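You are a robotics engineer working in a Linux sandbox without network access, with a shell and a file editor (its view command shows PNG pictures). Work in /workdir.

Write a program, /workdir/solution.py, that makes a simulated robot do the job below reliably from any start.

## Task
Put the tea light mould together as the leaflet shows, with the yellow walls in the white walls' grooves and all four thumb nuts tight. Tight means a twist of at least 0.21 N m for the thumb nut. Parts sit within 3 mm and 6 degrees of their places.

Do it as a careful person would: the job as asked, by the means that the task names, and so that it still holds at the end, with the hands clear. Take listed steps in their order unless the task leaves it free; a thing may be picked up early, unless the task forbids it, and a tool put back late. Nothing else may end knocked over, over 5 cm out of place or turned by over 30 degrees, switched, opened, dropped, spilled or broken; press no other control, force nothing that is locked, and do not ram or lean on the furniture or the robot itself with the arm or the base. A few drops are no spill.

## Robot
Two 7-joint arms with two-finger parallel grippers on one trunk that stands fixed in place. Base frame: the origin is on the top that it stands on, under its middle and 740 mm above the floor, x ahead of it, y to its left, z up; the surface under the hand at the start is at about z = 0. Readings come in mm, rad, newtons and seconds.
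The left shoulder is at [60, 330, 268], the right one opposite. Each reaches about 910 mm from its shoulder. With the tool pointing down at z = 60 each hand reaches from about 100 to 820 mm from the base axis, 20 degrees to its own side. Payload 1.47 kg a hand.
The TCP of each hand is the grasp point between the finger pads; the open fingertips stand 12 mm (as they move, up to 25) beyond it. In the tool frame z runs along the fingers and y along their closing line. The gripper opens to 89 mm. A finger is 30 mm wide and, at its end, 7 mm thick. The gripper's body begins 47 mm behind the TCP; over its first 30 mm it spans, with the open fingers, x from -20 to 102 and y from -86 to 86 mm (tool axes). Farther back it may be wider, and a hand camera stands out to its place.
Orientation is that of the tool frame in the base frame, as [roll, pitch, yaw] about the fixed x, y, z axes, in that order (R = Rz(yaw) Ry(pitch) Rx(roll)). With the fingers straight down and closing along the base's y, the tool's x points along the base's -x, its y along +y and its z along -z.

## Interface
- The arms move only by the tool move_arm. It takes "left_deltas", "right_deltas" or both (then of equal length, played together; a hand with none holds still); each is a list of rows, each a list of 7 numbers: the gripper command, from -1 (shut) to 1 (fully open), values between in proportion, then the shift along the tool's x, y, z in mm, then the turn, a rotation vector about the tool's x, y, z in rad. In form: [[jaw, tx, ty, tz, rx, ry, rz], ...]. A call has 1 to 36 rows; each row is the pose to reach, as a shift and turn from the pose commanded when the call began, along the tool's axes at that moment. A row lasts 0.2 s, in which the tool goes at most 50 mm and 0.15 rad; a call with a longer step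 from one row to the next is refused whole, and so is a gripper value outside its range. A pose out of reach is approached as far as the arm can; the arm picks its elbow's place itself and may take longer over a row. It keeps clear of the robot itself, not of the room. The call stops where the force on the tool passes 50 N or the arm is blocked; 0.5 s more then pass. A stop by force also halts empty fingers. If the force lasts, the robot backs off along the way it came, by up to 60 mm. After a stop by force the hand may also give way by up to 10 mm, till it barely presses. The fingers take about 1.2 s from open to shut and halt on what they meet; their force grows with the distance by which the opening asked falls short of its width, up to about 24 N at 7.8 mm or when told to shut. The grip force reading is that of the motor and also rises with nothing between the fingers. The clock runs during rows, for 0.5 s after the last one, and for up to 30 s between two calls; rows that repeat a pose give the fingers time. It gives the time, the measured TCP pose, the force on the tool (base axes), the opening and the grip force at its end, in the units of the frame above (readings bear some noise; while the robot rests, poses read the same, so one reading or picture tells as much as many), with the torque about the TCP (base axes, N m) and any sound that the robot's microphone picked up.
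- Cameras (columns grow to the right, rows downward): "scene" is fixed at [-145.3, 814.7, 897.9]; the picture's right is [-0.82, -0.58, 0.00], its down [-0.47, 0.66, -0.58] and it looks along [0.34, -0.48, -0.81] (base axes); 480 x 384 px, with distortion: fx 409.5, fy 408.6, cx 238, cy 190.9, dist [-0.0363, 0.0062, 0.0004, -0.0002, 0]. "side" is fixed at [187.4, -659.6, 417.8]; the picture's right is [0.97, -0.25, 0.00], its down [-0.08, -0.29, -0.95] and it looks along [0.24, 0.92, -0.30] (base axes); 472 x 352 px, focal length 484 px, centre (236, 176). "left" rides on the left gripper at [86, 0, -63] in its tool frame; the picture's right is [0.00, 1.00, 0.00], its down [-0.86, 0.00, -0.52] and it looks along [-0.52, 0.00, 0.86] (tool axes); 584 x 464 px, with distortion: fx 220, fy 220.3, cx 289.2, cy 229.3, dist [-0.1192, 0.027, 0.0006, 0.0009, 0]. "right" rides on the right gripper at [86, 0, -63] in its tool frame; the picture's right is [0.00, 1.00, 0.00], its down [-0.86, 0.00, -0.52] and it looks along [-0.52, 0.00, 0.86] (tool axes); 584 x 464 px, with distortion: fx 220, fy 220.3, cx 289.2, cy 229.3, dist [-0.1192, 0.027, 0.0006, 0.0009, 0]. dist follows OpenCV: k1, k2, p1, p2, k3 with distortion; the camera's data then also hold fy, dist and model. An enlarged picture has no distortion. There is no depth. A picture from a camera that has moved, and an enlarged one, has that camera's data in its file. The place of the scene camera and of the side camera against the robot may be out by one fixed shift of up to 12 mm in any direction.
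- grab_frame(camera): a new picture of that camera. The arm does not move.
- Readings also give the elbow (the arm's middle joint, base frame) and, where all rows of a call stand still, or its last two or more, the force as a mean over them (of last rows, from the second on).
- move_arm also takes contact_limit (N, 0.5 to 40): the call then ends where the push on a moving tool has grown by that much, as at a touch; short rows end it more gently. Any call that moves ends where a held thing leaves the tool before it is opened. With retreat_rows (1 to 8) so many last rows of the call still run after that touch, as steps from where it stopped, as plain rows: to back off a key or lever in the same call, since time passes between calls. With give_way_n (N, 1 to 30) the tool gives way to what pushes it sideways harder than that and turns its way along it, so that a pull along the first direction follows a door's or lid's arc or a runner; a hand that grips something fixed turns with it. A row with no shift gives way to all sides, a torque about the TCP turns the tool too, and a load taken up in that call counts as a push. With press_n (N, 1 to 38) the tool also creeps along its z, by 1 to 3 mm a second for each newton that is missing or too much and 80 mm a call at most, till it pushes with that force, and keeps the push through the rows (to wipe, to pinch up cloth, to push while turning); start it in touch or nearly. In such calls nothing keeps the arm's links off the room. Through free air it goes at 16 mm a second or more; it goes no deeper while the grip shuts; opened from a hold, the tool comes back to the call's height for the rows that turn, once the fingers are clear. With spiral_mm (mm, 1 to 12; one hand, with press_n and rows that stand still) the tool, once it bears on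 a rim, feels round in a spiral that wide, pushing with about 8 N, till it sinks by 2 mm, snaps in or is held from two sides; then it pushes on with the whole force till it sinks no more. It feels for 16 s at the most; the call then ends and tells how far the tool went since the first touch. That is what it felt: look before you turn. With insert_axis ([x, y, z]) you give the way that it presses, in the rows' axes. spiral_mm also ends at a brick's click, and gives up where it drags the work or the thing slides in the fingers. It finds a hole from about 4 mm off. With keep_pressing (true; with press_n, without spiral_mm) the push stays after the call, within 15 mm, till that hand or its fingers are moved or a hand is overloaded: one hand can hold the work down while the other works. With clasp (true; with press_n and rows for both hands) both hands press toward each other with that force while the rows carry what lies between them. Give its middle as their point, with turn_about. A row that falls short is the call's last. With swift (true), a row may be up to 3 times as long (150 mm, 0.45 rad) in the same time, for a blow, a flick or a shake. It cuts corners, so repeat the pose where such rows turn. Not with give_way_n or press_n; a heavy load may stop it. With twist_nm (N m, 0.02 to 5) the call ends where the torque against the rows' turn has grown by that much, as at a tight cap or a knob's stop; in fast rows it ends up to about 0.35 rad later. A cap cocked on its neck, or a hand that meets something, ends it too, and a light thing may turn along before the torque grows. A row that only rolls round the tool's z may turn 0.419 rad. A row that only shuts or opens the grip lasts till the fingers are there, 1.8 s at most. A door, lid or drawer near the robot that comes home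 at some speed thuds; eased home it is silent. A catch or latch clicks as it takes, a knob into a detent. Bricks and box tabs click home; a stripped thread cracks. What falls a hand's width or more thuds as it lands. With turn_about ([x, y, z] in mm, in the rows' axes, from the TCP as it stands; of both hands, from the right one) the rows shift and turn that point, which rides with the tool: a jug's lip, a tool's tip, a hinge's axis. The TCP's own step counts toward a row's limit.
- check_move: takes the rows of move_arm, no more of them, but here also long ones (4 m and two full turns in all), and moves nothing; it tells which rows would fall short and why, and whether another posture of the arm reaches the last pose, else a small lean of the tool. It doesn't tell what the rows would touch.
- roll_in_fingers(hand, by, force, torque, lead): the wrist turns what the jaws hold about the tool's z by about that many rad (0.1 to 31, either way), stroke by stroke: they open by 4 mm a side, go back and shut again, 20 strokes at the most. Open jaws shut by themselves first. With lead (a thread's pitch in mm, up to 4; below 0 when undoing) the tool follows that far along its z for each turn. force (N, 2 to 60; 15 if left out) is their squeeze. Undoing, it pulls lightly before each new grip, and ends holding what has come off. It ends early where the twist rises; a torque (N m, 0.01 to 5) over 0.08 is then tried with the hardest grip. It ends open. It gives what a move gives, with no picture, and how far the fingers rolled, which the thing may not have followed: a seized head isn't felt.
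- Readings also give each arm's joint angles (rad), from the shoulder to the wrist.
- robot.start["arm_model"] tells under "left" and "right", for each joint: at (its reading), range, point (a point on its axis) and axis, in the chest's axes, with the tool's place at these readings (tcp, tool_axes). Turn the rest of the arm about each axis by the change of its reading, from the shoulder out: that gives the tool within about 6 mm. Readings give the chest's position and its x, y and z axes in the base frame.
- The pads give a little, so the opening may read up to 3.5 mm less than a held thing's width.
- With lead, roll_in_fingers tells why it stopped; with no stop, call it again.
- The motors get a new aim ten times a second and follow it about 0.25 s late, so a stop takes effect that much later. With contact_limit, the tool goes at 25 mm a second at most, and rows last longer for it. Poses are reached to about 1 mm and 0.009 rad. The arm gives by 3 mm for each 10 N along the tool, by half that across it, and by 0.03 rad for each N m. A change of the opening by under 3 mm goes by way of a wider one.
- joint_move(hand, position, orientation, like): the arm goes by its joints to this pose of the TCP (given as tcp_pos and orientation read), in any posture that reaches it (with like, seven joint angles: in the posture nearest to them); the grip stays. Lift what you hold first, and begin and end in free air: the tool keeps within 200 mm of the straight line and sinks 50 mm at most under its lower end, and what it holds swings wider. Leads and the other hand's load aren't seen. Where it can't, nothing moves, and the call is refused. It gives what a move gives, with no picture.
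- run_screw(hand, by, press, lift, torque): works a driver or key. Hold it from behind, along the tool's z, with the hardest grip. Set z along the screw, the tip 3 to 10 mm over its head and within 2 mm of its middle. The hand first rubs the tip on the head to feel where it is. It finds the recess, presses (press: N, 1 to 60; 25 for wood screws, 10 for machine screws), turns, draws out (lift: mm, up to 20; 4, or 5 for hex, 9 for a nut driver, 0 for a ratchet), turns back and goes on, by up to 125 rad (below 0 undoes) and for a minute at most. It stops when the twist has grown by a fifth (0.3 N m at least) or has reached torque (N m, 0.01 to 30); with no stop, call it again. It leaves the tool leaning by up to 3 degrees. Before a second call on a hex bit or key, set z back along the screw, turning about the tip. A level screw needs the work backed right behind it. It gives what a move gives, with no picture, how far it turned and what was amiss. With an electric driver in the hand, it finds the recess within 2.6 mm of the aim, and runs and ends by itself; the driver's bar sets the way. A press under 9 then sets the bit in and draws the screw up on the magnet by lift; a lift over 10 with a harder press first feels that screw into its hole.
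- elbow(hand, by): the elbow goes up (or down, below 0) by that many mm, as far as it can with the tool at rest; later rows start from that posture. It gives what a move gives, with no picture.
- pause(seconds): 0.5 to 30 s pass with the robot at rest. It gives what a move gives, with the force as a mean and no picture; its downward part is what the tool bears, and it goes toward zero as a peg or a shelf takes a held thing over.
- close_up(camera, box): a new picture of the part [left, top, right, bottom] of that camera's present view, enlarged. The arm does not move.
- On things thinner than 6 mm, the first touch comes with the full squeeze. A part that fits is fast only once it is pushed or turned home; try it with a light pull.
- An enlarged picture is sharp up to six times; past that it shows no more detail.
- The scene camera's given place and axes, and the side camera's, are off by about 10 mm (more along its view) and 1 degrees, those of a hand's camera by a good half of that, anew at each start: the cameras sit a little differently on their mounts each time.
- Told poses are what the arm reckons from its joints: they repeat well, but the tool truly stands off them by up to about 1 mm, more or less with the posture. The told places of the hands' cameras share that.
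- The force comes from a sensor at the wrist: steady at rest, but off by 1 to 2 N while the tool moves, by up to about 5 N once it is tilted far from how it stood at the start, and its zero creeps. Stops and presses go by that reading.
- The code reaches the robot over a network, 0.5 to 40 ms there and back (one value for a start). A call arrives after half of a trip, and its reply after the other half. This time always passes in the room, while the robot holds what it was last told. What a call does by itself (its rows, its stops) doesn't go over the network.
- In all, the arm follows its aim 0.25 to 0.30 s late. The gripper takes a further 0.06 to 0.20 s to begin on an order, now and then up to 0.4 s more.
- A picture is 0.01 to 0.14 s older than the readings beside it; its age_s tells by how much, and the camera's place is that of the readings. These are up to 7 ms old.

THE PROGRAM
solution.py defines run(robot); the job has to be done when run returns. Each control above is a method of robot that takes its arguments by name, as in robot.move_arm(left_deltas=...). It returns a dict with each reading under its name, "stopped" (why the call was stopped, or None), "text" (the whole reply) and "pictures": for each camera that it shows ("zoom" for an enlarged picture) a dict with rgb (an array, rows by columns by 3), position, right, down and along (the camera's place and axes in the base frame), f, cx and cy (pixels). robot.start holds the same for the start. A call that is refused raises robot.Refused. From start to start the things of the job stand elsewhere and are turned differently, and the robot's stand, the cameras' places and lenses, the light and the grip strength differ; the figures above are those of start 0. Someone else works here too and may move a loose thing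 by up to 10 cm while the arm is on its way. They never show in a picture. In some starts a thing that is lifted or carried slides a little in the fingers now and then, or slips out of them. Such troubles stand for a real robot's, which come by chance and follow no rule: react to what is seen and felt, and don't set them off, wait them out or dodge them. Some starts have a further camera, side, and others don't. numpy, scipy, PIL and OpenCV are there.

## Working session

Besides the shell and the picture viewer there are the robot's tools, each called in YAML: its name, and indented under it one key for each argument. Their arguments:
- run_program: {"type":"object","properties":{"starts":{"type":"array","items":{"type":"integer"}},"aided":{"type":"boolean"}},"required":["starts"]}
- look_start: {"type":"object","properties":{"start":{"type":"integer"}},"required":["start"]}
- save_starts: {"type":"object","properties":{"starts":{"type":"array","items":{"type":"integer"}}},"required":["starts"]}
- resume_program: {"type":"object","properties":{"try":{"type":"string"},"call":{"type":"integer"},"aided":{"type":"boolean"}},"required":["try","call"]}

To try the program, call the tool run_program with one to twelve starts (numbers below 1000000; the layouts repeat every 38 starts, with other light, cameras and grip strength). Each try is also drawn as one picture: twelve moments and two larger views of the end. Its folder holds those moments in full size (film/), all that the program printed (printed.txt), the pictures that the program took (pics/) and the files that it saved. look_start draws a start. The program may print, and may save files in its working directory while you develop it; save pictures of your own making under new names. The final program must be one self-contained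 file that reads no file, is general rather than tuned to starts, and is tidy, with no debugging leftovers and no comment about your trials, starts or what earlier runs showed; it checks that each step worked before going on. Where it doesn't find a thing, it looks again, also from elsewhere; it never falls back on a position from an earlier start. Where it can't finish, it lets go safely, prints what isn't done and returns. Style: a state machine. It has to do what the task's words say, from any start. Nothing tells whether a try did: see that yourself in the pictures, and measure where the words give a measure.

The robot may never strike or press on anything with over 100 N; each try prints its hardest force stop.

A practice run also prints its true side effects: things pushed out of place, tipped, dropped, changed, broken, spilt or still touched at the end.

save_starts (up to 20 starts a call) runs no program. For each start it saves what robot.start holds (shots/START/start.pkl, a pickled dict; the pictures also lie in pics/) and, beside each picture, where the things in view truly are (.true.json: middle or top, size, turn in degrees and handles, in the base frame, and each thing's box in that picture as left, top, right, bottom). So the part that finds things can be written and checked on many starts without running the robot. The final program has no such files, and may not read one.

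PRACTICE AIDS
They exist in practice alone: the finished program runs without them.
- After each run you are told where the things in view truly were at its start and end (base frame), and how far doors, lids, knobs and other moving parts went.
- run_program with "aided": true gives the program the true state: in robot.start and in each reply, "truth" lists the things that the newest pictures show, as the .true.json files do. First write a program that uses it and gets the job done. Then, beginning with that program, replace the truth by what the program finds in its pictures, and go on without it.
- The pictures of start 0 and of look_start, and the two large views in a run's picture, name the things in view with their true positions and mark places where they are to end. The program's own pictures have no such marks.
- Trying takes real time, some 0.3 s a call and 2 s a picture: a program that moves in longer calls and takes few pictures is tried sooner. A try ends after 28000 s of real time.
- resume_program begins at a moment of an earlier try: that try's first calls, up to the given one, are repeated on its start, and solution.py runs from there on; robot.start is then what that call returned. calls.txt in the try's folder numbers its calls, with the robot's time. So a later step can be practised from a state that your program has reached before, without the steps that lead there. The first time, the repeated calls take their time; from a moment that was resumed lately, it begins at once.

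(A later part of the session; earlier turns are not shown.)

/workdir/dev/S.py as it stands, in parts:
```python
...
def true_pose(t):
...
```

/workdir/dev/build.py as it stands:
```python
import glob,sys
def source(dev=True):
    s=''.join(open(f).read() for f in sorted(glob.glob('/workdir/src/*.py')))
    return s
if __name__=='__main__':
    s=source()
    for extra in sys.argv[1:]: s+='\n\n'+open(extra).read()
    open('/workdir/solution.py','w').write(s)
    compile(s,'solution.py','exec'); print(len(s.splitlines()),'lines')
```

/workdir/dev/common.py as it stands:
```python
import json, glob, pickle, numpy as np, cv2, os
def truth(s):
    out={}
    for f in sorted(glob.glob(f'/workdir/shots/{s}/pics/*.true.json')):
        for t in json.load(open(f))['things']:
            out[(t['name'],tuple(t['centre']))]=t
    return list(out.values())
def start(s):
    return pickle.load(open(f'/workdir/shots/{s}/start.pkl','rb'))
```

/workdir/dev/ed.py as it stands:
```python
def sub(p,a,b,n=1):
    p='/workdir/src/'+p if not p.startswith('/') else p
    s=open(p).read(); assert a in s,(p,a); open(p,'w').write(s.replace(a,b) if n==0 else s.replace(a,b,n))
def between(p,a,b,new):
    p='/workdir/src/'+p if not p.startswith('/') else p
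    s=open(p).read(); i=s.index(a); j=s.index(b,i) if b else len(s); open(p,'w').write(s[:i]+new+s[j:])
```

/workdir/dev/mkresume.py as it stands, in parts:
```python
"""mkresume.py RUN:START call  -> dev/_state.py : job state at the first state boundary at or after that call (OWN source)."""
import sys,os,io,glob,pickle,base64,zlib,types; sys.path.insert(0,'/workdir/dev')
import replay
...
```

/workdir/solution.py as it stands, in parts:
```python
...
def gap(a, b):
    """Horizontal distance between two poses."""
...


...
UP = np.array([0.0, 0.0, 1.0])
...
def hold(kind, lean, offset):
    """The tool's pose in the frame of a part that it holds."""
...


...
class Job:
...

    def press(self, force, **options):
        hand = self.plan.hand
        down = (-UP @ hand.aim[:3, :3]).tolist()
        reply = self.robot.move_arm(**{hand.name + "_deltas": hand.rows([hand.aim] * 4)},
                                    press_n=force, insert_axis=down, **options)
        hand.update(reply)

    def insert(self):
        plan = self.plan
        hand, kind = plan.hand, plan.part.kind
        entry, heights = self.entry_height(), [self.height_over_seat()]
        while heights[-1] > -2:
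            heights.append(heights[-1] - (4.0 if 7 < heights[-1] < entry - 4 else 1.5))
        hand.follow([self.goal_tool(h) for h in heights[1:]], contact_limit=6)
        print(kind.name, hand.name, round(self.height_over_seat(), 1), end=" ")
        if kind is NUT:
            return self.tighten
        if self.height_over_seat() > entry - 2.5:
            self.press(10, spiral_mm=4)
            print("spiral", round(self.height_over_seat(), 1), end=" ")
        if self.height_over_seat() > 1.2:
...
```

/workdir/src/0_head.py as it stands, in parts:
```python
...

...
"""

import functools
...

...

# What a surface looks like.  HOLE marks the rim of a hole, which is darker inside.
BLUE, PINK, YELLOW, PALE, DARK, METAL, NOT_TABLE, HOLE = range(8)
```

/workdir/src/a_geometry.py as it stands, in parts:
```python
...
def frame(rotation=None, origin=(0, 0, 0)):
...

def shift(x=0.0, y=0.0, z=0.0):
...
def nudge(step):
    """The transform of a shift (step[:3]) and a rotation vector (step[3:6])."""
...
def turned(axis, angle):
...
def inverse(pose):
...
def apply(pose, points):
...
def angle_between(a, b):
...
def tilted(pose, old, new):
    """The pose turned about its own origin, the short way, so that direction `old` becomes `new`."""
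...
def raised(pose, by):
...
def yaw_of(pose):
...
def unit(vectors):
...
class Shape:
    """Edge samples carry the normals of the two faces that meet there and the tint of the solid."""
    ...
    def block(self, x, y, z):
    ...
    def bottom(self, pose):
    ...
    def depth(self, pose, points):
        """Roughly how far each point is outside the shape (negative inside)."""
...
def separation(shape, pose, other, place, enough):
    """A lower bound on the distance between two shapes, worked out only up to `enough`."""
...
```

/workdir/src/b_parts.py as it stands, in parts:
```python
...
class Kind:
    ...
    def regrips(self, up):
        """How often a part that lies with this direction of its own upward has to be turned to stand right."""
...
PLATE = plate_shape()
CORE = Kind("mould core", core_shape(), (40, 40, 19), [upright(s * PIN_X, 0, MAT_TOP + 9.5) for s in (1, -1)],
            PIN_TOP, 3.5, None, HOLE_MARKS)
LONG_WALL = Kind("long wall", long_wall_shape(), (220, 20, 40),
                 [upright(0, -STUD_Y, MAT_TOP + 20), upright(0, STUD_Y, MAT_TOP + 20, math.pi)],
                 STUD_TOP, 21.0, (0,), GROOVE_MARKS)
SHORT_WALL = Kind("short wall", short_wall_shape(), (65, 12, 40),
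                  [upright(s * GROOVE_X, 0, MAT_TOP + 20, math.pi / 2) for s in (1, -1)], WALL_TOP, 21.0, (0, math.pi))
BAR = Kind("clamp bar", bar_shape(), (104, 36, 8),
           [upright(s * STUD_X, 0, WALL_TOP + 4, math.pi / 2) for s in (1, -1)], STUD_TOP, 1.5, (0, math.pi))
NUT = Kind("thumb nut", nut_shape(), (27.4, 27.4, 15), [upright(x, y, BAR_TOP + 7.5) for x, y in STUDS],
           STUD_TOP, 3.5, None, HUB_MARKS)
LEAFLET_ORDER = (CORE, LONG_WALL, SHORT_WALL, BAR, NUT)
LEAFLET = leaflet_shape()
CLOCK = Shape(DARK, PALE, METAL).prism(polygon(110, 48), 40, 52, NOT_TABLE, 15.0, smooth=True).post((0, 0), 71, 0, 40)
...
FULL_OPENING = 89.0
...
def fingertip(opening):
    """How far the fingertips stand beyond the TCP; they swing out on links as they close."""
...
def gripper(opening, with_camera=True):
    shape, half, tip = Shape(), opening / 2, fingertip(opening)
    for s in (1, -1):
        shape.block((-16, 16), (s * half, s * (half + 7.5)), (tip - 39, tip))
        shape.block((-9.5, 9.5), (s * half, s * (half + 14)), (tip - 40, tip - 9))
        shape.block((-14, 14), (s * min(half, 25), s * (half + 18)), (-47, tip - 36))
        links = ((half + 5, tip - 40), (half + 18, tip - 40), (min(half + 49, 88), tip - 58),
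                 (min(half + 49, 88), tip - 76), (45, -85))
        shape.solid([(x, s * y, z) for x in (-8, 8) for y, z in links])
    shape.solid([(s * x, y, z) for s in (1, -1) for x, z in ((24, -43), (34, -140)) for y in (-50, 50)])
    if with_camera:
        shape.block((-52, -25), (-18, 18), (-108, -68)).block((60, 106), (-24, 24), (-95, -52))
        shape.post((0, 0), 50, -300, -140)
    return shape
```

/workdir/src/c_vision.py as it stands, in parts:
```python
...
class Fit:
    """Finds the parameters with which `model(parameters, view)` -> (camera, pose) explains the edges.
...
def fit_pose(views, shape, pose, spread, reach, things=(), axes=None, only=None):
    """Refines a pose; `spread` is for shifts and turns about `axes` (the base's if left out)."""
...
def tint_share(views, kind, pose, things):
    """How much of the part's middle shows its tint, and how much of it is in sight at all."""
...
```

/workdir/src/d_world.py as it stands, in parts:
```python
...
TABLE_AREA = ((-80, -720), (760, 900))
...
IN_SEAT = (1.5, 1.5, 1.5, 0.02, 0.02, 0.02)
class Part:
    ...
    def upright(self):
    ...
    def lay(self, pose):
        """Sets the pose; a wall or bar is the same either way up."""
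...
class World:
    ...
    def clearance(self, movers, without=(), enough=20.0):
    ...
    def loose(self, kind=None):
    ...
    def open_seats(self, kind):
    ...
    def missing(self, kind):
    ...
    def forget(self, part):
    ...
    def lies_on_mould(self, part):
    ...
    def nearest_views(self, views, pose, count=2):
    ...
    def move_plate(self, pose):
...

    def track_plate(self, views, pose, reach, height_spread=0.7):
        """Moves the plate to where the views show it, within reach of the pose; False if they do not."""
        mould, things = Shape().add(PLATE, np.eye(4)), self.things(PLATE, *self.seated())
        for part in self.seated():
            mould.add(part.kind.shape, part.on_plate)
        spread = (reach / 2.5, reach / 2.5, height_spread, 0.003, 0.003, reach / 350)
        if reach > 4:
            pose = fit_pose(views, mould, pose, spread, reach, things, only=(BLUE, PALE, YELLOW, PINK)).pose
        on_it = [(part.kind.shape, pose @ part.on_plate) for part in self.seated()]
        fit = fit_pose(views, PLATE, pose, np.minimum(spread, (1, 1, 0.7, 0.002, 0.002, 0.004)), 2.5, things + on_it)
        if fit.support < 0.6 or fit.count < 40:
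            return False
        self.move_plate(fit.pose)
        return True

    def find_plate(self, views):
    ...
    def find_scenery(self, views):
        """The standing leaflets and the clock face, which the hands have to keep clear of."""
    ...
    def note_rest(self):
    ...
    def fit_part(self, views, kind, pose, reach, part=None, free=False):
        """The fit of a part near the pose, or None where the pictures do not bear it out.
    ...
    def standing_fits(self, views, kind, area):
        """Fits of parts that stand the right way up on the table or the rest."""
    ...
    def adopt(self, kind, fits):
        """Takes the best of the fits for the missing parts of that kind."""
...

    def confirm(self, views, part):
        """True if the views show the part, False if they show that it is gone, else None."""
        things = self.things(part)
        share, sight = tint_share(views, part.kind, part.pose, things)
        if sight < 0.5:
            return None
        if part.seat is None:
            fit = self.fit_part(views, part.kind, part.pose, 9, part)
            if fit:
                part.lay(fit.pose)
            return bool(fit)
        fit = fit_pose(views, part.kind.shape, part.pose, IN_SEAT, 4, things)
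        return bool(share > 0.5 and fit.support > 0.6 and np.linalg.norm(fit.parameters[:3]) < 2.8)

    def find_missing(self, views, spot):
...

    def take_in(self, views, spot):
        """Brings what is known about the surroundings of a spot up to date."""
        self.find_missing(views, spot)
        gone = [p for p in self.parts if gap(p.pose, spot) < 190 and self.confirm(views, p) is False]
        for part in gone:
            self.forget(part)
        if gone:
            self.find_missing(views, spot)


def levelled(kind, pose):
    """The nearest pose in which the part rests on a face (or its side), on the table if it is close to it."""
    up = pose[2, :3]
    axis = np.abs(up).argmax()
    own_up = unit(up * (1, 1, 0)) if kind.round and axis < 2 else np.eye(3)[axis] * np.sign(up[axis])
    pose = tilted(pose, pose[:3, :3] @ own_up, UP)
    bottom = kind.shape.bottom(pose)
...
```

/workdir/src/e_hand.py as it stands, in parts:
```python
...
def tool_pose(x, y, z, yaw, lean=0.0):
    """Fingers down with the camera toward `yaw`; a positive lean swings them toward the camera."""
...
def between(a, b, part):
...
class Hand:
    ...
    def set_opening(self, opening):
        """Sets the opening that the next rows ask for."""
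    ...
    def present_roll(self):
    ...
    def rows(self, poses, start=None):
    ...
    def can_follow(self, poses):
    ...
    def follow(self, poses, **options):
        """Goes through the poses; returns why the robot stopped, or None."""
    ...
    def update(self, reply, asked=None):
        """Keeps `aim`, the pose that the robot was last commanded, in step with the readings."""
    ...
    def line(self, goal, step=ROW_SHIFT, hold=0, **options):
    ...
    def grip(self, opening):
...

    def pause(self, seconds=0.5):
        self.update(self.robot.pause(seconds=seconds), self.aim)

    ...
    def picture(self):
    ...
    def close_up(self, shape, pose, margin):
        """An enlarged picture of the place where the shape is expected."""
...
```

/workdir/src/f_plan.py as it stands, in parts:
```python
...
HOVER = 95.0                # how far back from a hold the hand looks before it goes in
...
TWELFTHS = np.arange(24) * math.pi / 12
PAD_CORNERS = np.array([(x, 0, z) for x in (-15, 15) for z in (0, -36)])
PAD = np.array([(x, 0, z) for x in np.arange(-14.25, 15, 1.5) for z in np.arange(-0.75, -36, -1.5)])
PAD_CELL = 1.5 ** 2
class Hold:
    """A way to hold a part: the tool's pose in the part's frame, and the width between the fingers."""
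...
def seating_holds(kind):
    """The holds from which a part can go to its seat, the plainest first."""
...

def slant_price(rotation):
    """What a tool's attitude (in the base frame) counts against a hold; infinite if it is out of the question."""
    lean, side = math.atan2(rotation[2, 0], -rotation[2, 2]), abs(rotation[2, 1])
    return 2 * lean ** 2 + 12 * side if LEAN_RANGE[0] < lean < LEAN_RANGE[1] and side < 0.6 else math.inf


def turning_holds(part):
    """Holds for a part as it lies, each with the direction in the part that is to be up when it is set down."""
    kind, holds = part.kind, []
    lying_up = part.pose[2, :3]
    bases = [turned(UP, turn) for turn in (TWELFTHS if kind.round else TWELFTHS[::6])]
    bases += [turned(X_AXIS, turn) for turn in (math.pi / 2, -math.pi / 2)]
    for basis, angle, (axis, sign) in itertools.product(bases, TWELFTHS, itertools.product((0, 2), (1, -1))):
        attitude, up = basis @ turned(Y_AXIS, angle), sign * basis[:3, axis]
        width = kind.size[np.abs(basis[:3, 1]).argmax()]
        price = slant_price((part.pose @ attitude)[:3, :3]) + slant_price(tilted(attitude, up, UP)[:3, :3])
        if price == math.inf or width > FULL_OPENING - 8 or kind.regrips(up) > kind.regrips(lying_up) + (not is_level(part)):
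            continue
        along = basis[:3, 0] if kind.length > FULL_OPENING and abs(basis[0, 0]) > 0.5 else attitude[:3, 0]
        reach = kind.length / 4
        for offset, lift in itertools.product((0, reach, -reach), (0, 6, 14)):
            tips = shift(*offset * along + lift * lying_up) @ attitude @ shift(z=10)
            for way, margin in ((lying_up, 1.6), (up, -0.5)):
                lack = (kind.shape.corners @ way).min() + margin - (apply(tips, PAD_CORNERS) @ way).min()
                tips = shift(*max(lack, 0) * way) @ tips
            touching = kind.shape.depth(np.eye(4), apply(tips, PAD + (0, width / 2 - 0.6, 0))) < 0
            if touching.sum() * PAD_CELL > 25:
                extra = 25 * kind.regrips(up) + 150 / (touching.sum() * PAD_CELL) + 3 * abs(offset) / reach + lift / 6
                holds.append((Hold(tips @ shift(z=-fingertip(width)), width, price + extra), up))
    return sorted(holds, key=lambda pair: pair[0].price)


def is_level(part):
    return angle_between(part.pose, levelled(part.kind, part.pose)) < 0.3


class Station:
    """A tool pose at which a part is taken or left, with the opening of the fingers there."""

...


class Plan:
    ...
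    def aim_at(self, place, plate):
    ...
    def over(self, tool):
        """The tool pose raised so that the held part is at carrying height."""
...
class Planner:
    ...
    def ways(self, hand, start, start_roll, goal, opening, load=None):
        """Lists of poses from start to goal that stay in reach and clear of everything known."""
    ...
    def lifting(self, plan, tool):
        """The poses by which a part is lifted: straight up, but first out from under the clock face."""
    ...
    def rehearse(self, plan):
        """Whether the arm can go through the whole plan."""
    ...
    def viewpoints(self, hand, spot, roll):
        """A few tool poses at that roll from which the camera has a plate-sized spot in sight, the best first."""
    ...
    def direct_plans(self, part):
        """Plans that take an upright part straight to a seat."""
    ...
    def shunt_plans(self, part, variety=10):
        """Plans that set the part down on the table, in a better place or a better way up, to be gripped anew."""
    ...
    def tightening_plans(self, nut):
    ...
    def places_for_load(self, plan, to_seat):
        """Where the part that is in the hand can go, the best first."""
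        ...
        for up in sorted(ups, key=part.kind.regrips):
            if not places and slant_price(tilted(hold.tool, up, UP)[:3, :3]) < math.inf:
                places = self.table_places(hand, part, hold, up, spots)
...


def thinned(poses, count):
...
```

```bash
cd /workdir && cat > src/g_job.py <<'E'


# ----------------------------------------------------------------------------
# The job, as a state machine: each state is a method that returns the next one
# ----------------------------------------------------------------------------

SURVEY_HEIGHT = 380.0
SURVEY_LINE = (560, 310, 60, -190)
TOUR = [shift(x, y) for x in (170, 470) for y in (-400, -130, 140, 410, 680)]
HELD_SPREAD = (1.0, 0.5, 0.4, 0.004, 0.003, 0.012)      # in the tool's axes
SLID_SPREAD = (7, 1, 5, 0.015, 0.15, 0.015)
THREAD_PITCH = 1.0
TIGHT_TWIST = 0.3           # N m, with a margin over the 0.21 that is asked for
SEATING_ATTEMPTS = 3        # with one grip, before the part is put down and gripped anew
MAX_SETBACKS = 30
MAX_CHOICES = 130


class Setback(Exception):
    """A step that did not work out."""


class Job:
    def __init__(self, robot):
        self.robot = robot
        self.hands = [Hand(robot, name) for name in ("left", "right")]
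        self.world = World(self.hands)
        self.planner = Planner(self.world, self.hands)
        self.plan = None
        self.holding = False
        self.way_out = None     # where the working hand goes to get clear
        self.spots = []         # places that need a closer look
        self.tour = []          # places to try while a part is missing
        self.inspected = False
        self.setbacks = self.choices = 0

    def run(self):
        state = self.survey
        while state is not None:
            try:
                state = state()
            except (Setback, self.robot.Refused, ArithmeticError, ValueError) as setback:
                print(f"Setback in {state.__name__}: {setback}")
                self.setbacks += 1
                state = self.recover if self.setbacks < MAX_SETBACKS else self.finish

    # --- moving about ---

    @staticmethod
    def move(stopped):
        if stopped:
            raise Setback(f"the arm was {stopped}")

    def try_travel(self, hand, goal, load=None):
        for poses in self.planner.ways(hand, hand.aim, hand.present_roll(), goal, hand.opening, load):
            if hand.can_follow(thinned(poses, 24)):
                self.move(hand.follow(poses + [goal]))
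                return np.linalg.norm(hand.tool[:3, 3] - goal[:3, 3]) < 6 and angle_between(hand.tool, goal) < 0.06
        return False

    def travel(self, hand, goal, load=None):
        """Goes to the goal through free air: directly, or by way of the hand's easiest place."""
        if self.try_travel(hand, goal, load):
            return
        middle = tool_pose(340, 0.75 * hand.shoulder[1], 300, 0.0)
        if not (self.try_travel(hand, middle, load) and self.try_travel(hand, goal, load)):
            raise Setback("no clear way")

    def park(self, hand):
        goal = tool_pose(190, hand.side * 620, SURVEY_HEIGHT, hand.side * 1.1)
        if gap(hand.aim, goal) > 20:
            self.travel(hand, goal)

    def make_way_for(self, hand):
        for other in self.hands:
            if other is not hand:
                self.park(other)

    def withdraw(self, hand):
        goal, self.way_out = self.way_out, None
        if goal is None:
            goal = raised(hand.aim, np.clip(200 - hand.aim[2, 3], 0, 50))
        self.move(hand.line(goal, step=16, hold=1))

    def best(self, plans, tries=14):
        """The cheapest plan that the arm can go through; plans like one that it cannot are put off."""
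        for _ in range(min(tries, len(plans))):
            plan = min(plans, key=lambda p: p.cost)
            self.make_way_for(plan.hand)
            if self.planner.rehearse(plan):
                return plan
            plans.remove(plan)
            for other in plans:
                other.cost += 1.5 * (other.pick is plan.pick) + 1.5 * (other.place is plan.place)
        return None

    # --- looking ---

    def look_round(self, hand, spot, take_picture):
        """Pictures of a spot from four sides."""
        views = []
        for roll in (-2.1, -0.7, 0.7, 2.1)[::1 if hand.present_roll() < 0 else -1]:
            if any(self.try_travel(hand, tool) for tool in self.planner.viewpoints(hand, spot, roll)):
                hand.pause()
                views.append(take_picture())
        return views

    def calibrate(self, hand, far_views=()):
        """Finds how the hand's camera really sits, from pictures of the plate taken all round."""
        world = self.world
        views = self.look_round(hand, world.plate, lambda: hand.close_up(PLATE, world.plate, 25))
        if len(views) < 2:
            raise Setback("the plate is out of this camera's sight")
        mount, plate, seated = hand.mount, world.plate, world.seated()
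        things = world.things(PLATE, *seated)
        for reach, spread, shape, only in ((24, 1.0, world.mould(), COLOURED), (6, 0.7, world.mould(), COLOURED),
                                           (2, 0.5, PLATE, None)):
            on_it = [(p.kind.shape, plate @ p.on_plate) for p in seated if shape is PLATE]
            fit = Fit(views + list(far_views), shape,
                      lambda x, view: (view.tool @ mount @ nudge(x[:6]), plate @ nudge(x[6:])),
                      spread * np.array([5, 5, 10, 0.008, 0.008, 0.008, 5, 5, 0.1, 0.001, 0.001, 0.02]),
                      reach, things + on_it, only)
            mount, plate = mount @ nudge(fit.parameters[:6]), plate @ nudge(fit.parameters[6:])
        if fit.support < 0.78:
            raise Setback("the plate was not seen well enough to check the camera")
        hand.mount, hand.calibrated = mount, True
        world.move_plate(plate)

    def lose(self, part, spot):
        """Gives up what is known about a part; it will be looked for, first at that spot."""
        self.world.forget(part)
        self.spots.insert(0, shift(*spot[:2, 3]))
        self.tour = sorted(TOUR, key=lambda place: gap(place, spot))

    def look_at_load(self, reach=None):
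        """Measures the held part and, with a reach, the plate in the same picture."""
        plan, world = self.plan, self.world
        hand, part = plan.hand, plan.part
        hand.pause()
        part.pose = hand.tool @ plan.in_hand
        view = hand.close_up(PLATE, world.plate, 15) if reach else hand.close_up(part.kind.shape, part.pose, 25)
        things = world.things(part, PLATE)
        fit = fit_pose([view], part.kind.shape, part.pose, HELD_SPREAD, 3, things, view.tool)
        if fit.support < 0.9:
            slid = fit_pose([view], part.kind.shape, part.pose, SLID_SPREAD, 14, things, view.tool)
            slid = fit_pose([view], part.kind.shape, slid.pose, np.divide(SLID_SPREAD, 3), 3, things, view.tool)
            fit = slid if slid.score > 1.12 * fit.score else fit
        if fit.support < 0.5:
            plan.attempts += SEATING_ATTEMPTS
            raise Setback(f"the {part.kind.name} is not seen as it should be in the fingers")
        part.pose, plan.in_hand = fit.pose, inverse(view.tool) @ fit.pose
        if reach and not world.track_plate([view], world.plate, reach):
            raise Setback("the plate is not where it was")

    # --- the held part against its target ---

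    def goal_tool(self, height=0.0):
        """The tool pose that has the held part at that height over its target."""
        return self.world.plate @ raised(self.plan.target, height) @ inverse(self.plan.in_hand)

    def entry_height(self):
        kind = self.plan.part.kind
        return kind.entry - (self.plan.target[2, 3] - kind.height / 2)

    def height_over_seat(self):
        plan = self.plan
        return (inverse(self.world.plate) @ plan.hand.tool @ plan.in_hand)[2, 3] - plan.target[2, 3]

    def touch_down(self, stopped):
        """Passes a stop by contact, but not the loss of the part."""
        if stopped and self.plan.hand.opening < self.plan.width - 6:
            self.move(stopped)

    # --- states: finding ---

    def survey(self):
        """Looks over the whole table from above."""
        world, hand = self.world, self.hands[0]
        if world.plate is None:
            for each in self.hands:
                self.move(each.line(raised(each.aim, SURVEY_HEIGHT - each.aim[2, 3])))
        self.make_way_for(hand)
        views, ahead = [], 300 + 40 * math.sin(2 * self.setbacks)
        for y in SURVEY_LINE[::1 if hand.aim[1, 3] > np.mean(SURVEY_LINE) else -1]:
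            if self.try_travel(hand, tool_pose(ahead, y, SURVEY_HEIGHT, 0.0, 0.3)):
                hand.pause()
                views.append(hand.picture())
        if not hand.calibrated:
            world.find_scenery(views)
        if not world.find_plate(views):
            raise Setback("the plate was not found")
        if not hand.calibrated:
            self.calibrate(hand, world.nearest_views(views, world.plate, 3))
            world.find_scenery(views)
        for kind in LEAFLET_ORDER:
            world.adopt(kind, world.standing_fits(views, kind, TABLE_AREA) if world.missing(kind) else [])
        world.note_rest()
        self.tour = sorted(TOUR, key=lambda place: gap(place, shift(400, -400)))
        return self.choose

    def search(self):
        """Looks closely at one spot: for missing parts, and whether the others are still as they were."""
        world, spot = self.world, self.spots.pop(0)
        hand = min(self.hands, key=lambda h: gap(shift(*h.shoulder), spot) + 330 * (not h.calibrated) - 150 * h.side)
        self.make_way_for(hand)
        if not hand.calibrated:
            self.calibrate(hand)
        hand.grip(8)
        views = self.look_round(hand, spot, hand.picture)
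        if gap(spot, world.plate) < 230 and not world.find_plate(views):
            self.spots.append(spot)
            return self.survey
        if len(views) > 1:
            for place in world.take_in(views, spot):
                self.tour = sorted(TOUR, key=lambda other: gap(other, place))
        return self.choose

    def choose(self):
        """Decides what comes next: a closer look, a stray part, the leaflet's next part, or the end."""
        world, self.plan = self.world, None
        self.choices += 1
        if self.choices > MAX_CHOICES:
            return self.finish
        if not self.spots and self.tour and any(world.missing(kind) for kind in LEAFLET_ORDER):
            self.spots.append(self.tour.pop(0))
        if self.spots:
            return self.search
        kind = next((kind for kind in LEAFLET_ORDER if world.open_seats(kind)), None)
        if kind is None and all(nut.tight for nut in world.seated(NUT)):
            return self.finish if self.inspected else self.inspect
        self.inspected = False
        self.plan = next(filter(None, map(self.best, self.options(kind))), None)
        if self.plan is None:
            raise Setback(f"no {(kind or NUT).name} within sight and reach")
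        return self.approach

    def options(self, kind):
        """Lists of plans, in the order in which they are preferred."""
        world, planner = self.world, self.planner
        due = world.loose(kind)
        for part in world.loose():
            if world.lies_on_mould(part) or not part.upright:
                yield planner.direct_plans(part) if part in due else []
                yield planner.shunt_plans(part)
        if kind in (NUT, None):
            yield [plan for nut in world.seated(NUT) if not nut.tight for plan in planner.tightening_plans(nut)]
        yield [plan for part in due for plan in planner.direct_plans(part)]
        for part in due:
            yield planner.shunt_plans(part)
        for part, other in itertools.product(due, world.loose()):
            if other is not part and separation(part.kind.shape, part.pose, other.kind.shape, other.pose, 30) < 30:
                yield planner.shunt_plans(other)

    def inspect(self):
        """Has a last look at the whole mould."""
        self.inspected = True
        self.spots.append(self.world.plate)
        return self.search

    # --- states: moving a part ---

    def approach(self):
        """Goes to just short of the part and looks whether it is still as planned."""
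        plan, world = self.plan, self.world
        hand, part = plan.hand, plan.part
        if not hand.calibrated:
            self.calibrate(hand)
        hand.set_opening(plan.pick.opening)
        expected = part.pose
        self.travel(hand, expected @ plan.on_part @ shift(z=-HOVER))
        hand.pause()
        if part.seat is not None:
            if not world.track_plate([hand.close_up(PLATE, world.plate, 15)], world.plate, 8):
                raise Setback("the plate is not where it was")
            return self.reach
        view = hand.picture()
        fit = world.fit_part([view], part.kind, part.pose, 9, part)
        if fit is None:
            world.phantoms.append((part.kind, part.pose))
            raise Setback(f"the {part.kind.name} is not where it was")
        part.lay(fit.pose)
        for other in world.loose():
            if other is not part and gap(other.pose, part.pose) < 170 and world.confirm([view], other, False) is False:
                self.lose(other, other.pose)
        if self.spots or gap(part.pose, expected) > 12 or angle_between(part.pose, expected) > 0.2:
            return self.choose
        return self.reach

    def reach(self):
        """Brings the open fingers round the part."""
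        plan = self.plan
        hand, tool = plan.hand, plan.part.pose @ plan.on_part
        self.way_out = tool @ shift(z=-HOVER)
        self.move(hand.line(tool @ shift(z=-45), step=25))
        self.move(hand.line(tool, step=5, hold=1, contact_limit=6))
        return self.grasp if plan.part.seat is None else self.tighten

    def grasp(self):
        plan, world = self.plan, self.world
        hand, part, kind = plan.hand, plan.part, plan.part.kind
        fit = world.fit_part([hand.picture()], kind, part.pose, 3, part)
        if fit is None or gap(fit.pose, part.pose) > 4 or angle_between(fit.pose, part.pose) > 0.3:
            raise Setback(f"the {kind.name} is no longer between the fingers")
        hand.grip(0)
        if not plan.width - 5 < hand.opening < plan.width + 2.5:
            raise Setback(f"the fingers closed to {hand.opening:.0f} mm on the {kind.name}")
        self.holding, self.way_out = True, None
        plan.in_hand = plan.in_hand.copy()
        plan.in_hand[[0, 2], 3] = (inverse(hand.tool) @ fit.pose)[[0, 2], 3]
        clear, lifted = self.planner.lifting(plan, hand.aim)
        if world.lies_on_mould(part):
            self.move(hand.line(raised(hand.aim, 25), step=4, contact_limit=10))
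        elif gap(clear, hand.aim) > 1:
            self.move(hand.line(clear, step=10))
        self.move(hand.line(lifted, step=20))
        return self.carry

    def carry(self):
        plan = self.plan
        goal = self.goal_tool()
        if plan.part.kind is LONG_WALL and plan.place.seat is not None:
            goal[:3, 3] += 0.8 * (self.world.plate[:3, 3] - (goal @ plan.in_hand)[:3, 3]) * (1, 1, 0)
        self.travel(plan.hand, plan.over(goal), plan.load)
        return self.set_down if plan.place.seat is None else self.align

    def set_down(self):
        """Lowers the part onto the table."""
        plan, hand = self.plan, self.plan.hand
        if plan.attempts <= 2 * SEATING_ATTEMPTS:
            self.look_at_load()
        lowest = gripper(round(plan.width)).bottom(self.goal_tool())
        self.move(hand.line(self.goal_tool(14), step=20))
        self.touch_down(hand.line(self.goal_tool(max(-2.5, 0.3 - lowest)), step=2, hold=1, contact_limit=3))
        return self.release

    def align(self):
        """Brings the held part to just over the studs, pin or grooves."""
        plan, hand = self.plan, self.plan.hand
        height = self.entry_height() + 7
        self.look_at_load(6)
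        self.move(hand.line(plan.over(self.goal_tool())))
        self.move(hand.line(self.goal_tool(height), step=15))
        self.look_at_load(2)
        if self.world.clearance([(gripper(round(plan.width)), self.goal_tool())], [plan.part]) < -0.5:
            plan.attempts += SEATING_ATTEMPTS
            raise Setback(f"the {plan.part.kind.name} has slid too far in the fingers")
        self.move(hand.line(self.goal_tool(height - 3)))
        return self.insert

    def insert(self):
        """Lowers the part into its seat, feeling for the way in where it bears on a rim."""
        plan = self.plan
        hand, kind = plan.hand, plan.part.kind
        entry, heights = self.entry_height(), [self.height_over_seat()]
        while heights[-1] > -2:
            heights.append(heights[-1] - (4.0 if 7 < heights[-1] < entry - 4 else 1.5))
        self.touch_down(hand.follow([self.goal_tool(h) for h in heights[1:]], contact_limit=6))
        lowest, highest = (3.5, 8.0) if kind is NUT else (-3.0, 2.3)
        on_rim = entry - (1.6 if kind is NUT else 2.5) < self.height_over_seat() < entry + 3
        if on_rim and (kind.round or plan.attempts):
            self.touch_down(hand.press(10, spiral_mm=4))
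        if kind is not NUT and 1.2 < self.height_over_seat() < entry - 2.5:
            self.touch_down(hand.press(14))
        if not lowest < self.height_over_seat() < highest:
            raise Setback(f"the {kind.name} stopped {self.height_over_seat():.1f} mm over its seat")
        plan.part.seat, plan.part.on_plate = plan.place.seat, raised(plan.target, self.height_over_seat() * (kind is NUT))
        centred = np.linalg.norm(plan.in_hand[:2, 3]) < 1.2 and plan.in_hand[2, 2] < -0.999
        return self.tighten if kind is NUT and centred else self.release

    def tighten(self):
        """Runs the nut down its stud until the twist rises."""
        plan = self.plan
        hand, nut = plan.hand, plan.part
        self.holding, self.way_out = False, hand.aim @ shift(z=-HOVER)
        seat = NUT.seats[nut.seat]
        rolled, stopped = hand.screw(31, TIGHT_TWIST, THREAD_PITCH)
        if "twist" not in (stopped or ""):
            raise Setback(f"the nut did not come tight: {stopped}")
        if nut.on_plate[2, 3] - seat[2, 3] - rolled * THREAD_PITCH / (2 * math.pi) > 3:
            return self.unscrew
        nut.on_plate, nut.tight = seat, True
        return self.release

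    def unscrew(self):
        """Takes off a nut that has jammed short of the bar."""
        plan = self.plan
        hand, nut = plan.hand, plan.part
        hand.screw(-31, 2 * TIGHT_TWIST, -THREAD_PITCH)
        hand.grip(0)
        self.holding, self.way_out = True, None
        plan.place.seat, plan.target, nut.seat = nut.seat, frame(plan.target[:3, :3], NUT.seats[nut.seat][:3, 3]), None
        raise Setback("the nut had jammed on its stud")

    def release(self):
        plan, world = self.plan, self.world
        hand, part = plan.hand, plan.part
        self.holding, self.way_out = False, hand.aim @ shift(z=-HOVER)
        hand.grip(plan.place.opening)
        if part.seat is None:
            part.lay(levelled(part.kind, world.plate @ plan.target))
        else:
            part.pose = world.plate @ part.on_plate
        self.withdraw(hand)
        return self.verify

    def verify(self):
        """Checks by sight that the part has stayed where it was left."""
        plan, world = self.plan, self.world
        hand, part = plan.hand, plan.part
        if part.seat is None:
            stayed = world.confirm([hand.picture()], part)
        else:
            view = hand.close_up(PLATE, world.plate, 15)
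            stayed = world.track_plate([view], world.plate, 9) and world.confirm([view], part)
        if not stayed:
            raise Setback(f"the {part.kind.name} is not seen where it was left")
        return self.choose

    # --- states: setbacks and the end ---

    def recover(self):
        """Gets the hand clear after a setback, and has the place looked at again."""
        plan = self.plan
        if plan is None:
            for hand in self.hands:
                self.withdraw(hand)
            return self.survey
        hand, part = plan.hand, plan.part
        hand.pause()
        if self.holding and hand.opening > plan.width - 6:
            return self.reconsider
        if not self.holding and part.seat is None:
            self.planner.spurned.append(part.pose @ plan.on_part)
        self.lose(part, hand.tool if self.holding else part.pose)
        self.plan, self.holding = None, False
        if self.way_out is not None:
            hand.grip(plan.pick.opening)
        self.withdraw(hand)
        return self.choose

    def reconsider(self):
        """With the part still in the fingers: tries a seat again, or takes the part to the table."""
        plan, world = self.plan, self.world
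        hand = plan.hand
        plan.attempts += 1
        if plan.attempts > 5 * SEATING_ATTEMPTS or hand.line(plan.over(hand.aim), step=5, contact_limit=15):
            self.let_go()
            raise Setback(f"the {plan.part.kind.name} had to be let go")
        to_seat = plan.place.seat is not None
        if to_seat:
            self.planner.spurned.append(plan.place.tool)
            self.try_travel(hand, raised(hand.aim, 260 - hand.aim[2, 3]), plan.load)
            hand.pause()
            plan.part.pose = hand.tool @ plan.in_hand
            to_seat = world.find_plate([hand.picture()]) and plan.attempts < SEATING_ATTEMPTS
            if not to_seat:
                self.spots.append(world.plate)
        for place in self.planner.places_for_load(plan, to_seat)[:12]:
            if self.try_travel(hand, plan.over(place.tool), plan.load) and hand.can_follow([place.tool]):
                plan.aim_at(place, world.plate)
                return self.carry
        raise Setback(f"no place for the {plan.part.kind.name}")

    def let_go(self):
        """Lowers the held part onto whatever is under it and opens the fingers."""
        plan, hand = self.plan, self.plan.hand
        start, underside = hand.aim, plan.part.kind.shape.bottom(hand.aim @ plan.in_hand)
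        hand.line(raised(start, -underside), step=5, contact_limit=4)
        hand.grip(plan.width + 12)
        plan.part.pose = hand.tool @ plan.in_hand
        self.holding, self.way_out = False, hand.aim @ shift(z=-HOVER)

    def finish(self):
        """Takes the hands clear and tells what is left undone."""
        world = self.world
        for hand in self.hands:
            try:
                if self.plan is not None and self.plan.hand is hand:
                    if self.holding:
                        self.let_go()
                    self.withdraw(hand)
                self.park(hand)
            except (Setback, self.robot.Refused) as setback:
                print(f"The {hand.name} hand stays where it is: {setback}")
        undone = [f"{len(world.open_seats(kind))} x {kind.name} not in place" for kind in LEAFLET_ORDER
                  if world.open_seats(kind)]
        undone += ["a thumb nut is not tight" for nut in world.seated(NUT) if not nut.tight]
        print("Not done: " + "; ".join(undone) if undone else "The mould is put together and all four nuts are tight.")


def run(robot):
    Job(robot).run()
E
python3 - <<'E'
import sys; sys.path.insert(0,'/workdir/dev')
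from ed import *
sub('0_head.py','''HOLE = range(8)
''','''HOLE = range(8)
COLOURED = (BLUE, PINK, YELLOW, PALE)       # without bare metal, whose glints make false edges
''')
sub('e_hand.py','''    def pause(self, seconds=0.5):''','''    def press(self, force, **options):
        """Pushes straight down with that force; returns why the robot stopped, or None."""
        reply = self.robot.move_arm(**{self.name + "_deltas": self.rows([self.aim] * 4)}, press_n=force,
                                    insert_axis=(-UP @ self.aim[:3, :3]).tolist(), **options)
        self.update(reply)
        return reply["stopped"]

    def screw(self, by, torque, lead, calls=5):
        """Rolls what is between the fingers until something stops it; returns the angle and the reason."""
        rolled = 0.0
        for _ in range(calls):
            reply = self.robot.roll_in_fingers(hand=self.name, by=by, torque=torque, lead=lead)
            self.update(reply)
            self.set_opening(self.opening)
            rolled += reply["fingers rolled"]
            if reply["stopped"]:
                break
        return rolled, reply["stopped"]

    def pause(self, seconds=0.5):''')
between('d_world.py','    def track_plate','        spread = (reach','''    def mould(self):
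        """The plate with all that is seated on it, as one shape."""
        shape = Shape().add(PLATE, np.eye(4))
        for part in self.seated():
            shape.add(part.kind.shape, part.on_plate)
        return shape

    def track_plate(self, views, pose, reach, height_spread=0.7):
        """Moves the plate to where the views show it, within reach of the pose; False if they do not."""
        things = self.things(PLATE, *self.seated())
''')
sub('d_world.py','fit_pose(views, mould, pose, spread, reach, things, only=(BLUE, PALE, YELLOW, PINK))','fit_pose(views, self.mould(), pose, spread, reach, things, only=COLOURED)')
between('d_world.py','    def confirm','        fit = fit_pose(views, part.kind.shape, part.pose, IN_SEAT','''    def confirm(self, views, part, strict=True):
        """True if the views show the part, False if they show that it is not so, else None.

        Unless strict, a loose part counts as gone only if its tint is gone too.
        """
        things = self.things(part)
        share, sight = tint_share(views, part.kind, part.pose, things)
        if sight < 0.4:
            return None
        if part.seat is None:
            fit = self.fit_part(views, part.kind, part.pose, 9, part)
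            if fit:
                part.lay(fit.pose)
                return True
            return False if strict or share < 0.4 else None
''')
between('d_world.py','    def take_in','def levelled','''    def take_in(self, views, spot):
        """Brings the surroundings of a spot up to date; returns the places of parts that were gone."""
        self.find_missing(views, spot)
        topmost = max((LEAFLET_ORDER.index(part.kind) for part in self.seated()), default=0)
        exposed = self.loose() + self.seated(LEAFLET_ORDER[topmost])
        gone = [part for part in exposed if gap(part.pose, spot) < 190 and self.confirm(views, part) is False]
        for part in gone:
            self.forget(part)
        if gone:
            self.find_missing(views, spot)
        return [part.pose for part in gone]


''')
E
python3 dev/build.py && cat > dev/t_plan.py <<'E'
import sys,time; sys.path.insert(0,'/workdir/dev')
from common import *; from S import *
class R:
    def check_move(s,**k): return {'text':'ok'}
    Refused=Exception
def true_job(s):
    r=R(); r.start=start(s); job=Job(r); w=job.world; job.make_way_for=lambda h:None
    for t in truth(s):
        if t['name'] in NAMES: w.parts.append(Part(NAMES[t['name']],true_pose(t)))
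        elif t['name']=='mould plate': w.plate=true_pose(t)
        elif 'leaflet' in t['name']: w.scenery.append((LEAFLET,upright(*t['centre'][:2],0,math.radians(t['yaw']+90))@shift(x=-96)))
        elif t['name']=='resin clock face': w.scenery.append((CLOCK,shift(*t['centre'][:2])))
    w.note_rest(); job.hands[0].calibrated=True
    return job
def lean(t): return math.atan2(t[2,0],-t[2,2])
def play(job,limit=30,stop=None):
    w=job.world; out=[]
    for _ in range(limit):
        kind=next((k for k in LEAFLET_ORDER if w.open_seats(k)),None)
        if kind is None or stop and stop(): break
        plan=next(filter(None,map(job.best,job.options(kind))),None)
        if plan is None:
            out.append(f"NONE:{kind.name}{[p.pose[:2,3].round() for p in w.loose(kind)]}"); break
        part=plan.part; plan.hand.calibrated=True
        s=f"{plan.hand.name[0]}{plan.cost:.0f}"+(f"/{lean(plan.pick.tool):.2f}" if abs(lean(plan.pick.tool))>.1 else '')
        if plan.place.seat is None:
            part.lay(levelled(part.kind,w.plate@plan.target)); s=f'[{part.kind.name} {s}>{lean(plan.place.tool):.2f} w{plan.width:.0f} o{plan.pick.opening:.0f} at{part.pose[:3,3].round()} drop{part.kind.shape.bottom(w.plate@plan.target):.1f}]'
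        else: part.seat=plan.place.seat; part.on_plate=plan.target; part.pose=w.plate@part.on_plate; part.tight=True
        out.append(s)
    return ' '.join(out)
if __name__=='__main__':
  for s in map(int,sys.argv[1:]):
    t0=time.time(); job=true_job(s); w=job.world
    room=min(job.world.clearance([(gripper(42),w.plate@seat@turned(UP,t)@seating_holds(NUT)[0].tool)],w.parts+[PLATE],60) for seat in NUT.seats for t in NUT.turns)
    print(s,play(job),f'roll-room {room:.0f} {time.time()-t0:.0f}s',flush=True)
E
(python3 dev/t_plan.py 0 1 5 11 15 17 22 > tmp/p1.txt 2>&1 &  python3 dev/t_plan.py 23 31 32 33 37 21 > tmp/p2.txt 2>&1; wait); cat tmp/p1.txt tmp/p2.txt
```

```text
2075 lines
0 l1 l6/-0.50 l4 l5/-0.25 l3 l3 l3 l4 l1 l1 l1 l5 roll-room 34 35s
1 l1 l1 l4 l4/-0.25 l3 l3 l4 l7/-0.25 l1 l3 r4 [thumb nut r6/-0.26>-0.26 w27 o43 at[ 340. -220.    8.] drop0.0] l1 roll-room 59 25s
5 l1 l3 l3 l4 l3 l10/-0.50 l4 l4 l1 l1 l1 [thumb nut l7/-0.26>-0.26 w27 o43 at[180. -80.   8.] drop0.0] l2 roll-room 16 19s
11 l1 l1 l4/-0.25 l6 l3 l4 l4 l7 l1 l1 l1 [thumb nut l5/-0.26>-0.26 w27 o43 at[180. -20.   8.] drop0.0] l1 roll-room 60 18s
15 l4/-0.25 l5/-0.25 l3 l4 l3 l3 l4 r7 r1 l3 l5 NONE:thumb nut[array([ 369., -354.])] roll-room 60 30s
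17 l1 l1 l3 l6/-0.25 l3 l7 l3 l4 l1 l2 l4 [thumb nut l10/-0.26>-0.26 w27 o43 at[ 300. -260.    8.] drop0.0] l3 roll-room 16 22s
22 l1 l2 l3 l3 l3 l3 l4 r7 l1 r2 l6 [thumb nut r9/-0.52>-0.52 w27 o43 at[300. 260.   8.] drop0.0] l1 roll-room 43 21s
23 l1 l8/-0.50 l3 l3 l5 l9/-0.50 l3 l6 l1 r4 r1 [thumb nut r4/-0.26>-0.26 w27 o43 at[240. 160.   8.] drop0.0] r1 roll-room 35 38s
31 l1 l1 l3 l3 l3 l10/-0.50 l6 r7 l1 l1 r1 [thumb nut l7/-0.26>-0.26 w27 o43 at[300. 260.   8.] drop0.0] l1 roll-room 53 28s
32 r4 r8/-0.25 l3 r6/0.50 l3 l3 l3 l7 l1 l1 r1 NONE:thumb nut[array([ 318., -351.])] roll-room 23 33s
33 l1 l4 l3 l3 l6 l9/-0.50 l3 l4 l1 r4 r1 [thumb nut l9/-0.26>-0.26 w27 o43 at[300. 260.   8.] drop0.0] l1 roll-room 60 23s
37 l1 r4 l3 l3 l3 l3 r3 r4 l1 r2 r2 [thumb nut l7/-0.26>-0.26 w27 o43 at[380. -60.   8.] drop0.0] r1 roll-room 19 19s
21 l1 l1 l3 l5/-0.25 l3 l3 l3 l4 l1 l1 l1 r6 roll-room 60 15s
```

```bash
cd /workdir && python3 - <<'E'
import sys; sys.path.insert(0,'/workdir/dev')
from ed import *
sub('b_parts.py','shape.block((-16, 16), (s * half, s * (half + 7.5))','shape.block((-15.3, 15.3), (s * half, s * (half + 7.5))')
between('f_plan.py','def turning_holds','class Station','''def turning_holds(part):
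    """Holds for a part as it lies, each with the direction in the part that is to be up when it is set down."""
    kind, lying_up, holds = part.kind, part.pose[2, :3], []
    askew = angle_between(part.pose, levelled(kind, part.pose)) > 0.3
    bases = [turned(UP, turn) for turn in (TWELFTHS if kind.round else TWELFTHS[::6])]
    bases += [turned(X_AXIS, turn) for turn in (math.pi / 2, -math.pi / 2)]
    for basis, axis, sign in itertools.product(bases, (0, 2), (1, -1)):
        closing, up = basis[:3, 1], sign * basis[:3, axis]
        width, along = kind.size[np.abs(closing).argmax()], unit(np.cross(closing, lying_up))
        if width > FULL_OPENING - 8 or kind.regrips(up) > kind.regrips(lying_up) + askew:
            continue
        stance = tilted(np.eye(4), up, UP)
        for angle in np.arange(48) * math.pi / 24:
            attitude = basis @ turned(Y_AXIS, angle)
            price = slant_price(part.pose @ attitude) + slant_price(stance @ attitude) + 25 * kind.regrips(up)
            for offset, lift in itertools.product((0, 1, -1, 2, -2), (0, 6, 14)) if price < math.inf else ():
                tips = shift(*offset * kind.length / 8 * along + lift * lying_up) @ attitude @ shift(z=10)
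                for way, margin in ((lying_up, 1.4), (up, -0.5)):
                    lack = (kind.shape.corners @ way).min() + margin - (apply(tips, PAD_CORNERS) @ way).min()
                    tips = shift(*max(lack, 0) * way) @ tips
                area = PAD_CELL * np.sum(kind.shape.depth(np.eye(4), apply(tips, PAD + (0, width / 2 - 0.6, 0))) < 0)
                if area > 25:
                    extra = 150 / area + 1.5 * abs(offset) + lift / 6
                    holds.append((Hold(tips @ shift(z=-fingertip(width)), width, price + extra), up))
    return sorted(holds, key=lambda pair: pair[0].price)


''')
sub('f_plan.py','''def slant_price(rotation):
    """What a tool's attitude (in the base frame) counts against a hold; infinite if it is out of the question."""
    lean, side = math.atan2(rotation[2, 0], -rotation[2, 2]), abs(rotation[2, 1])''','''def slant_price(tool):
    """What the attitude of a tool pose counts against a hold; infinite if it is out of the question."""
    lean, side = math.atan2(tool[2, 0], -tool[2, 2]), abs(tool[2, 1])''')
sub('f_plan.py','slant_price(tilted(hold.tool, up, UP)[:3, :3])','slant_price(tilted(np.eye(4), up, UP) @ hold.tool)')
E
cat > dev/t_fall.py <<'E'
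"""planner on fallen parts"""
from t_plan import *
def fallen(job,kind,rot,xy,yaw):
    w=job.world
    for k in LEAFLET_ORDER[:LEAFLET_ORDER.index(kind)]:
        for p in w.loose(k): p.seat=w.open_seats(k)[0]; p.on_plate=k.seats[p.seat]; p.pose=w.plate@p.on_plate; p.tight=True
    part=w.loose(kind)[0]
    pose=upright(*(part.pose[:2,3] if xy is None else xy),0,yaw_of(part.pose)+yaw)@rot; part.lay(raised(pose,-kind.shape.bottom(pose)))
    return part
H=math.pi/2
for s in map(int,sys.argv[1:]):
  for kind,rot in ((SHORT_WALL,turned(X_AXIS,H)),(LONG_WALL,turned(X_AXIS,H)),(CORE,turned(X_AXIS,H)),(CORE,turned(X_AXIS,2*H)),(NUT,turned(X_AXIS,H)),(NUT,turned(X_AXIS,2*H)),(BAR,turned(Y_AXIS,.2))):
    t0=time.time(); job=true_job(s); part=fallen(job,kind,rot,None,0)
    print(s,play(job,6,lambda:part.seat is not None),f'{time.time()-t0:.0f}s',flush=True)
E
(python3 dev/t_plan.py 15 32 > tmp/p1.txt 2>&1 &  python3 dev/t_fall.py 0 21 > tmp/p2.txt 2>&1; wait); cat tmp/p1.txt tmp/p2.txt
```

```text
15 l4/-0.25 l5/-0.25 l3 l4 l3 l3 l4 r7 r1 l3 l5 [thumb nut l16/1.18>1.18 w27 o43 at[ 440. -180.    8.] drop0.2] r1 roll-room 60 58s
32 r4 r8/-0.25 l3 r6/0.50 l3 l3 l3 l7 l1 l1 r1 [thumb nut l14/1.18>1.18 w27 o43 at[ 340. -220.    8.] drop0.2] l1 roll-room 23 55s
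0 [short wall l9/-0.52>1.05 w65 o75 at[460. -20.  20.] drop0.0] l3 l3 4s
0 [long wall l32/-0.39>1.18 w40 o56 at[480. 640. 110.] drop0.0] [long wall l13/-0.52>1.05 w20 o36 at[480. 640.  20.] drop0.0] l4 5s
0 [mould core l26>-0.00 w19 o35 at[480. -20.  20.] drop0.0] [mould core l4/-0.52>1.05 w40 o56 at[480. -20.  10.] drop2.1] l1 12s
0 [mould core l30/1.05>-0.52 w40 o56 at[480. -20.  20.] drop-0.0] [mould core l25>-0.00 w19 o35 at[480. -20.  20.] drop0.0] [mould core l25>-0.00 w19 o35 at[480. -20.  20.] drop0.0] [mould core l25>-0.00 w19 o35 at[480. -20.  20.] drop0.0] [mould core l25>-0.00 w19 o35 at[480. -20.  20.] drop0.0] [mould core l25>-0.00 w19 o35 at[480. -20.  20.] drop0.0] 22s
0 [thumb nut l6/-0.52>1.05 w27 o43 at[420. -40.   8.] drop2.1] l1 l1 l1 16s
0 [thumb nut l32/1.18>-0.39 w27 o43 at[420. -40.  14.] drop2.1] [thumb nut l6/-0.52>1.05 w27 o43 at[420. -40.   8.] drop2.1] l1 l1 l1 20s
0 [clamp bar l4/-0.33>-0.13 w36 o52 at[460. -20.   4.] drop2.1] l1 2s
21 [short wall l11/-0.39>1.18 w65 o81 at[300. 360.  36.] drop15.5] l3 6s
21 [long wall l30/-0.52>1.05 w40 o56 at[500. 560. 110.] drop0.0] [long wall l8/-0.52>1.05 w20 o36 at[500. 560.  20.] drop0.0] l4 3s
21 [mould core l28>-0.00 w19 o35 at[240. 500.  20.] drop0.0] [mould core l6/1.05>-0.52 w40 o56 at[240. 500.  10.] drop2.1] l1 l1 8s
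21 [mould core l32/1.05>-0.52 w40 o56 at[240. 500.  20.] drop0.0] [mould core l27>-0.00 w19 o35 at[240. 500.  20.] drop0.0] [mould core l6/1.05>-0.52 w40 o56 at[240. 500.  10.] drop2.1] l1 l1 8s
21 [thumb nut l26>-0.00 w15 o31 at[180. 100.  14.] drop0.0] [thumb nut l6/-0.52>1.05 w27 o43 at[180. 100.   8.] drop2.1] l1 l1 l1 19s
21 [thumb nut l31/1.18>-0.39 w27 o43 at[180. 100.  14.] drop2.1] [thumb nut l26>-0.00 w15 o31 at[180. 100.  14.] drop0.0] [thumb nut l25>-0.00 w15 o31 at[180. 100.  14.] drop0.0] [thumb nut l25>-0.00 w15 o31 at[180. 100.  14.] drop0.0] [thumb nut l25>-0.00 w15 o31 at[180. 100.  14.] drop0.0] [thumb nut l25>-0.00 w15 o31 at[180. 100.  14.] drop0.0] 20s
21 [clamp bar l6>-0.26 w36 o52 at[340. 340.   4.] drop2.1] l1 2s
```

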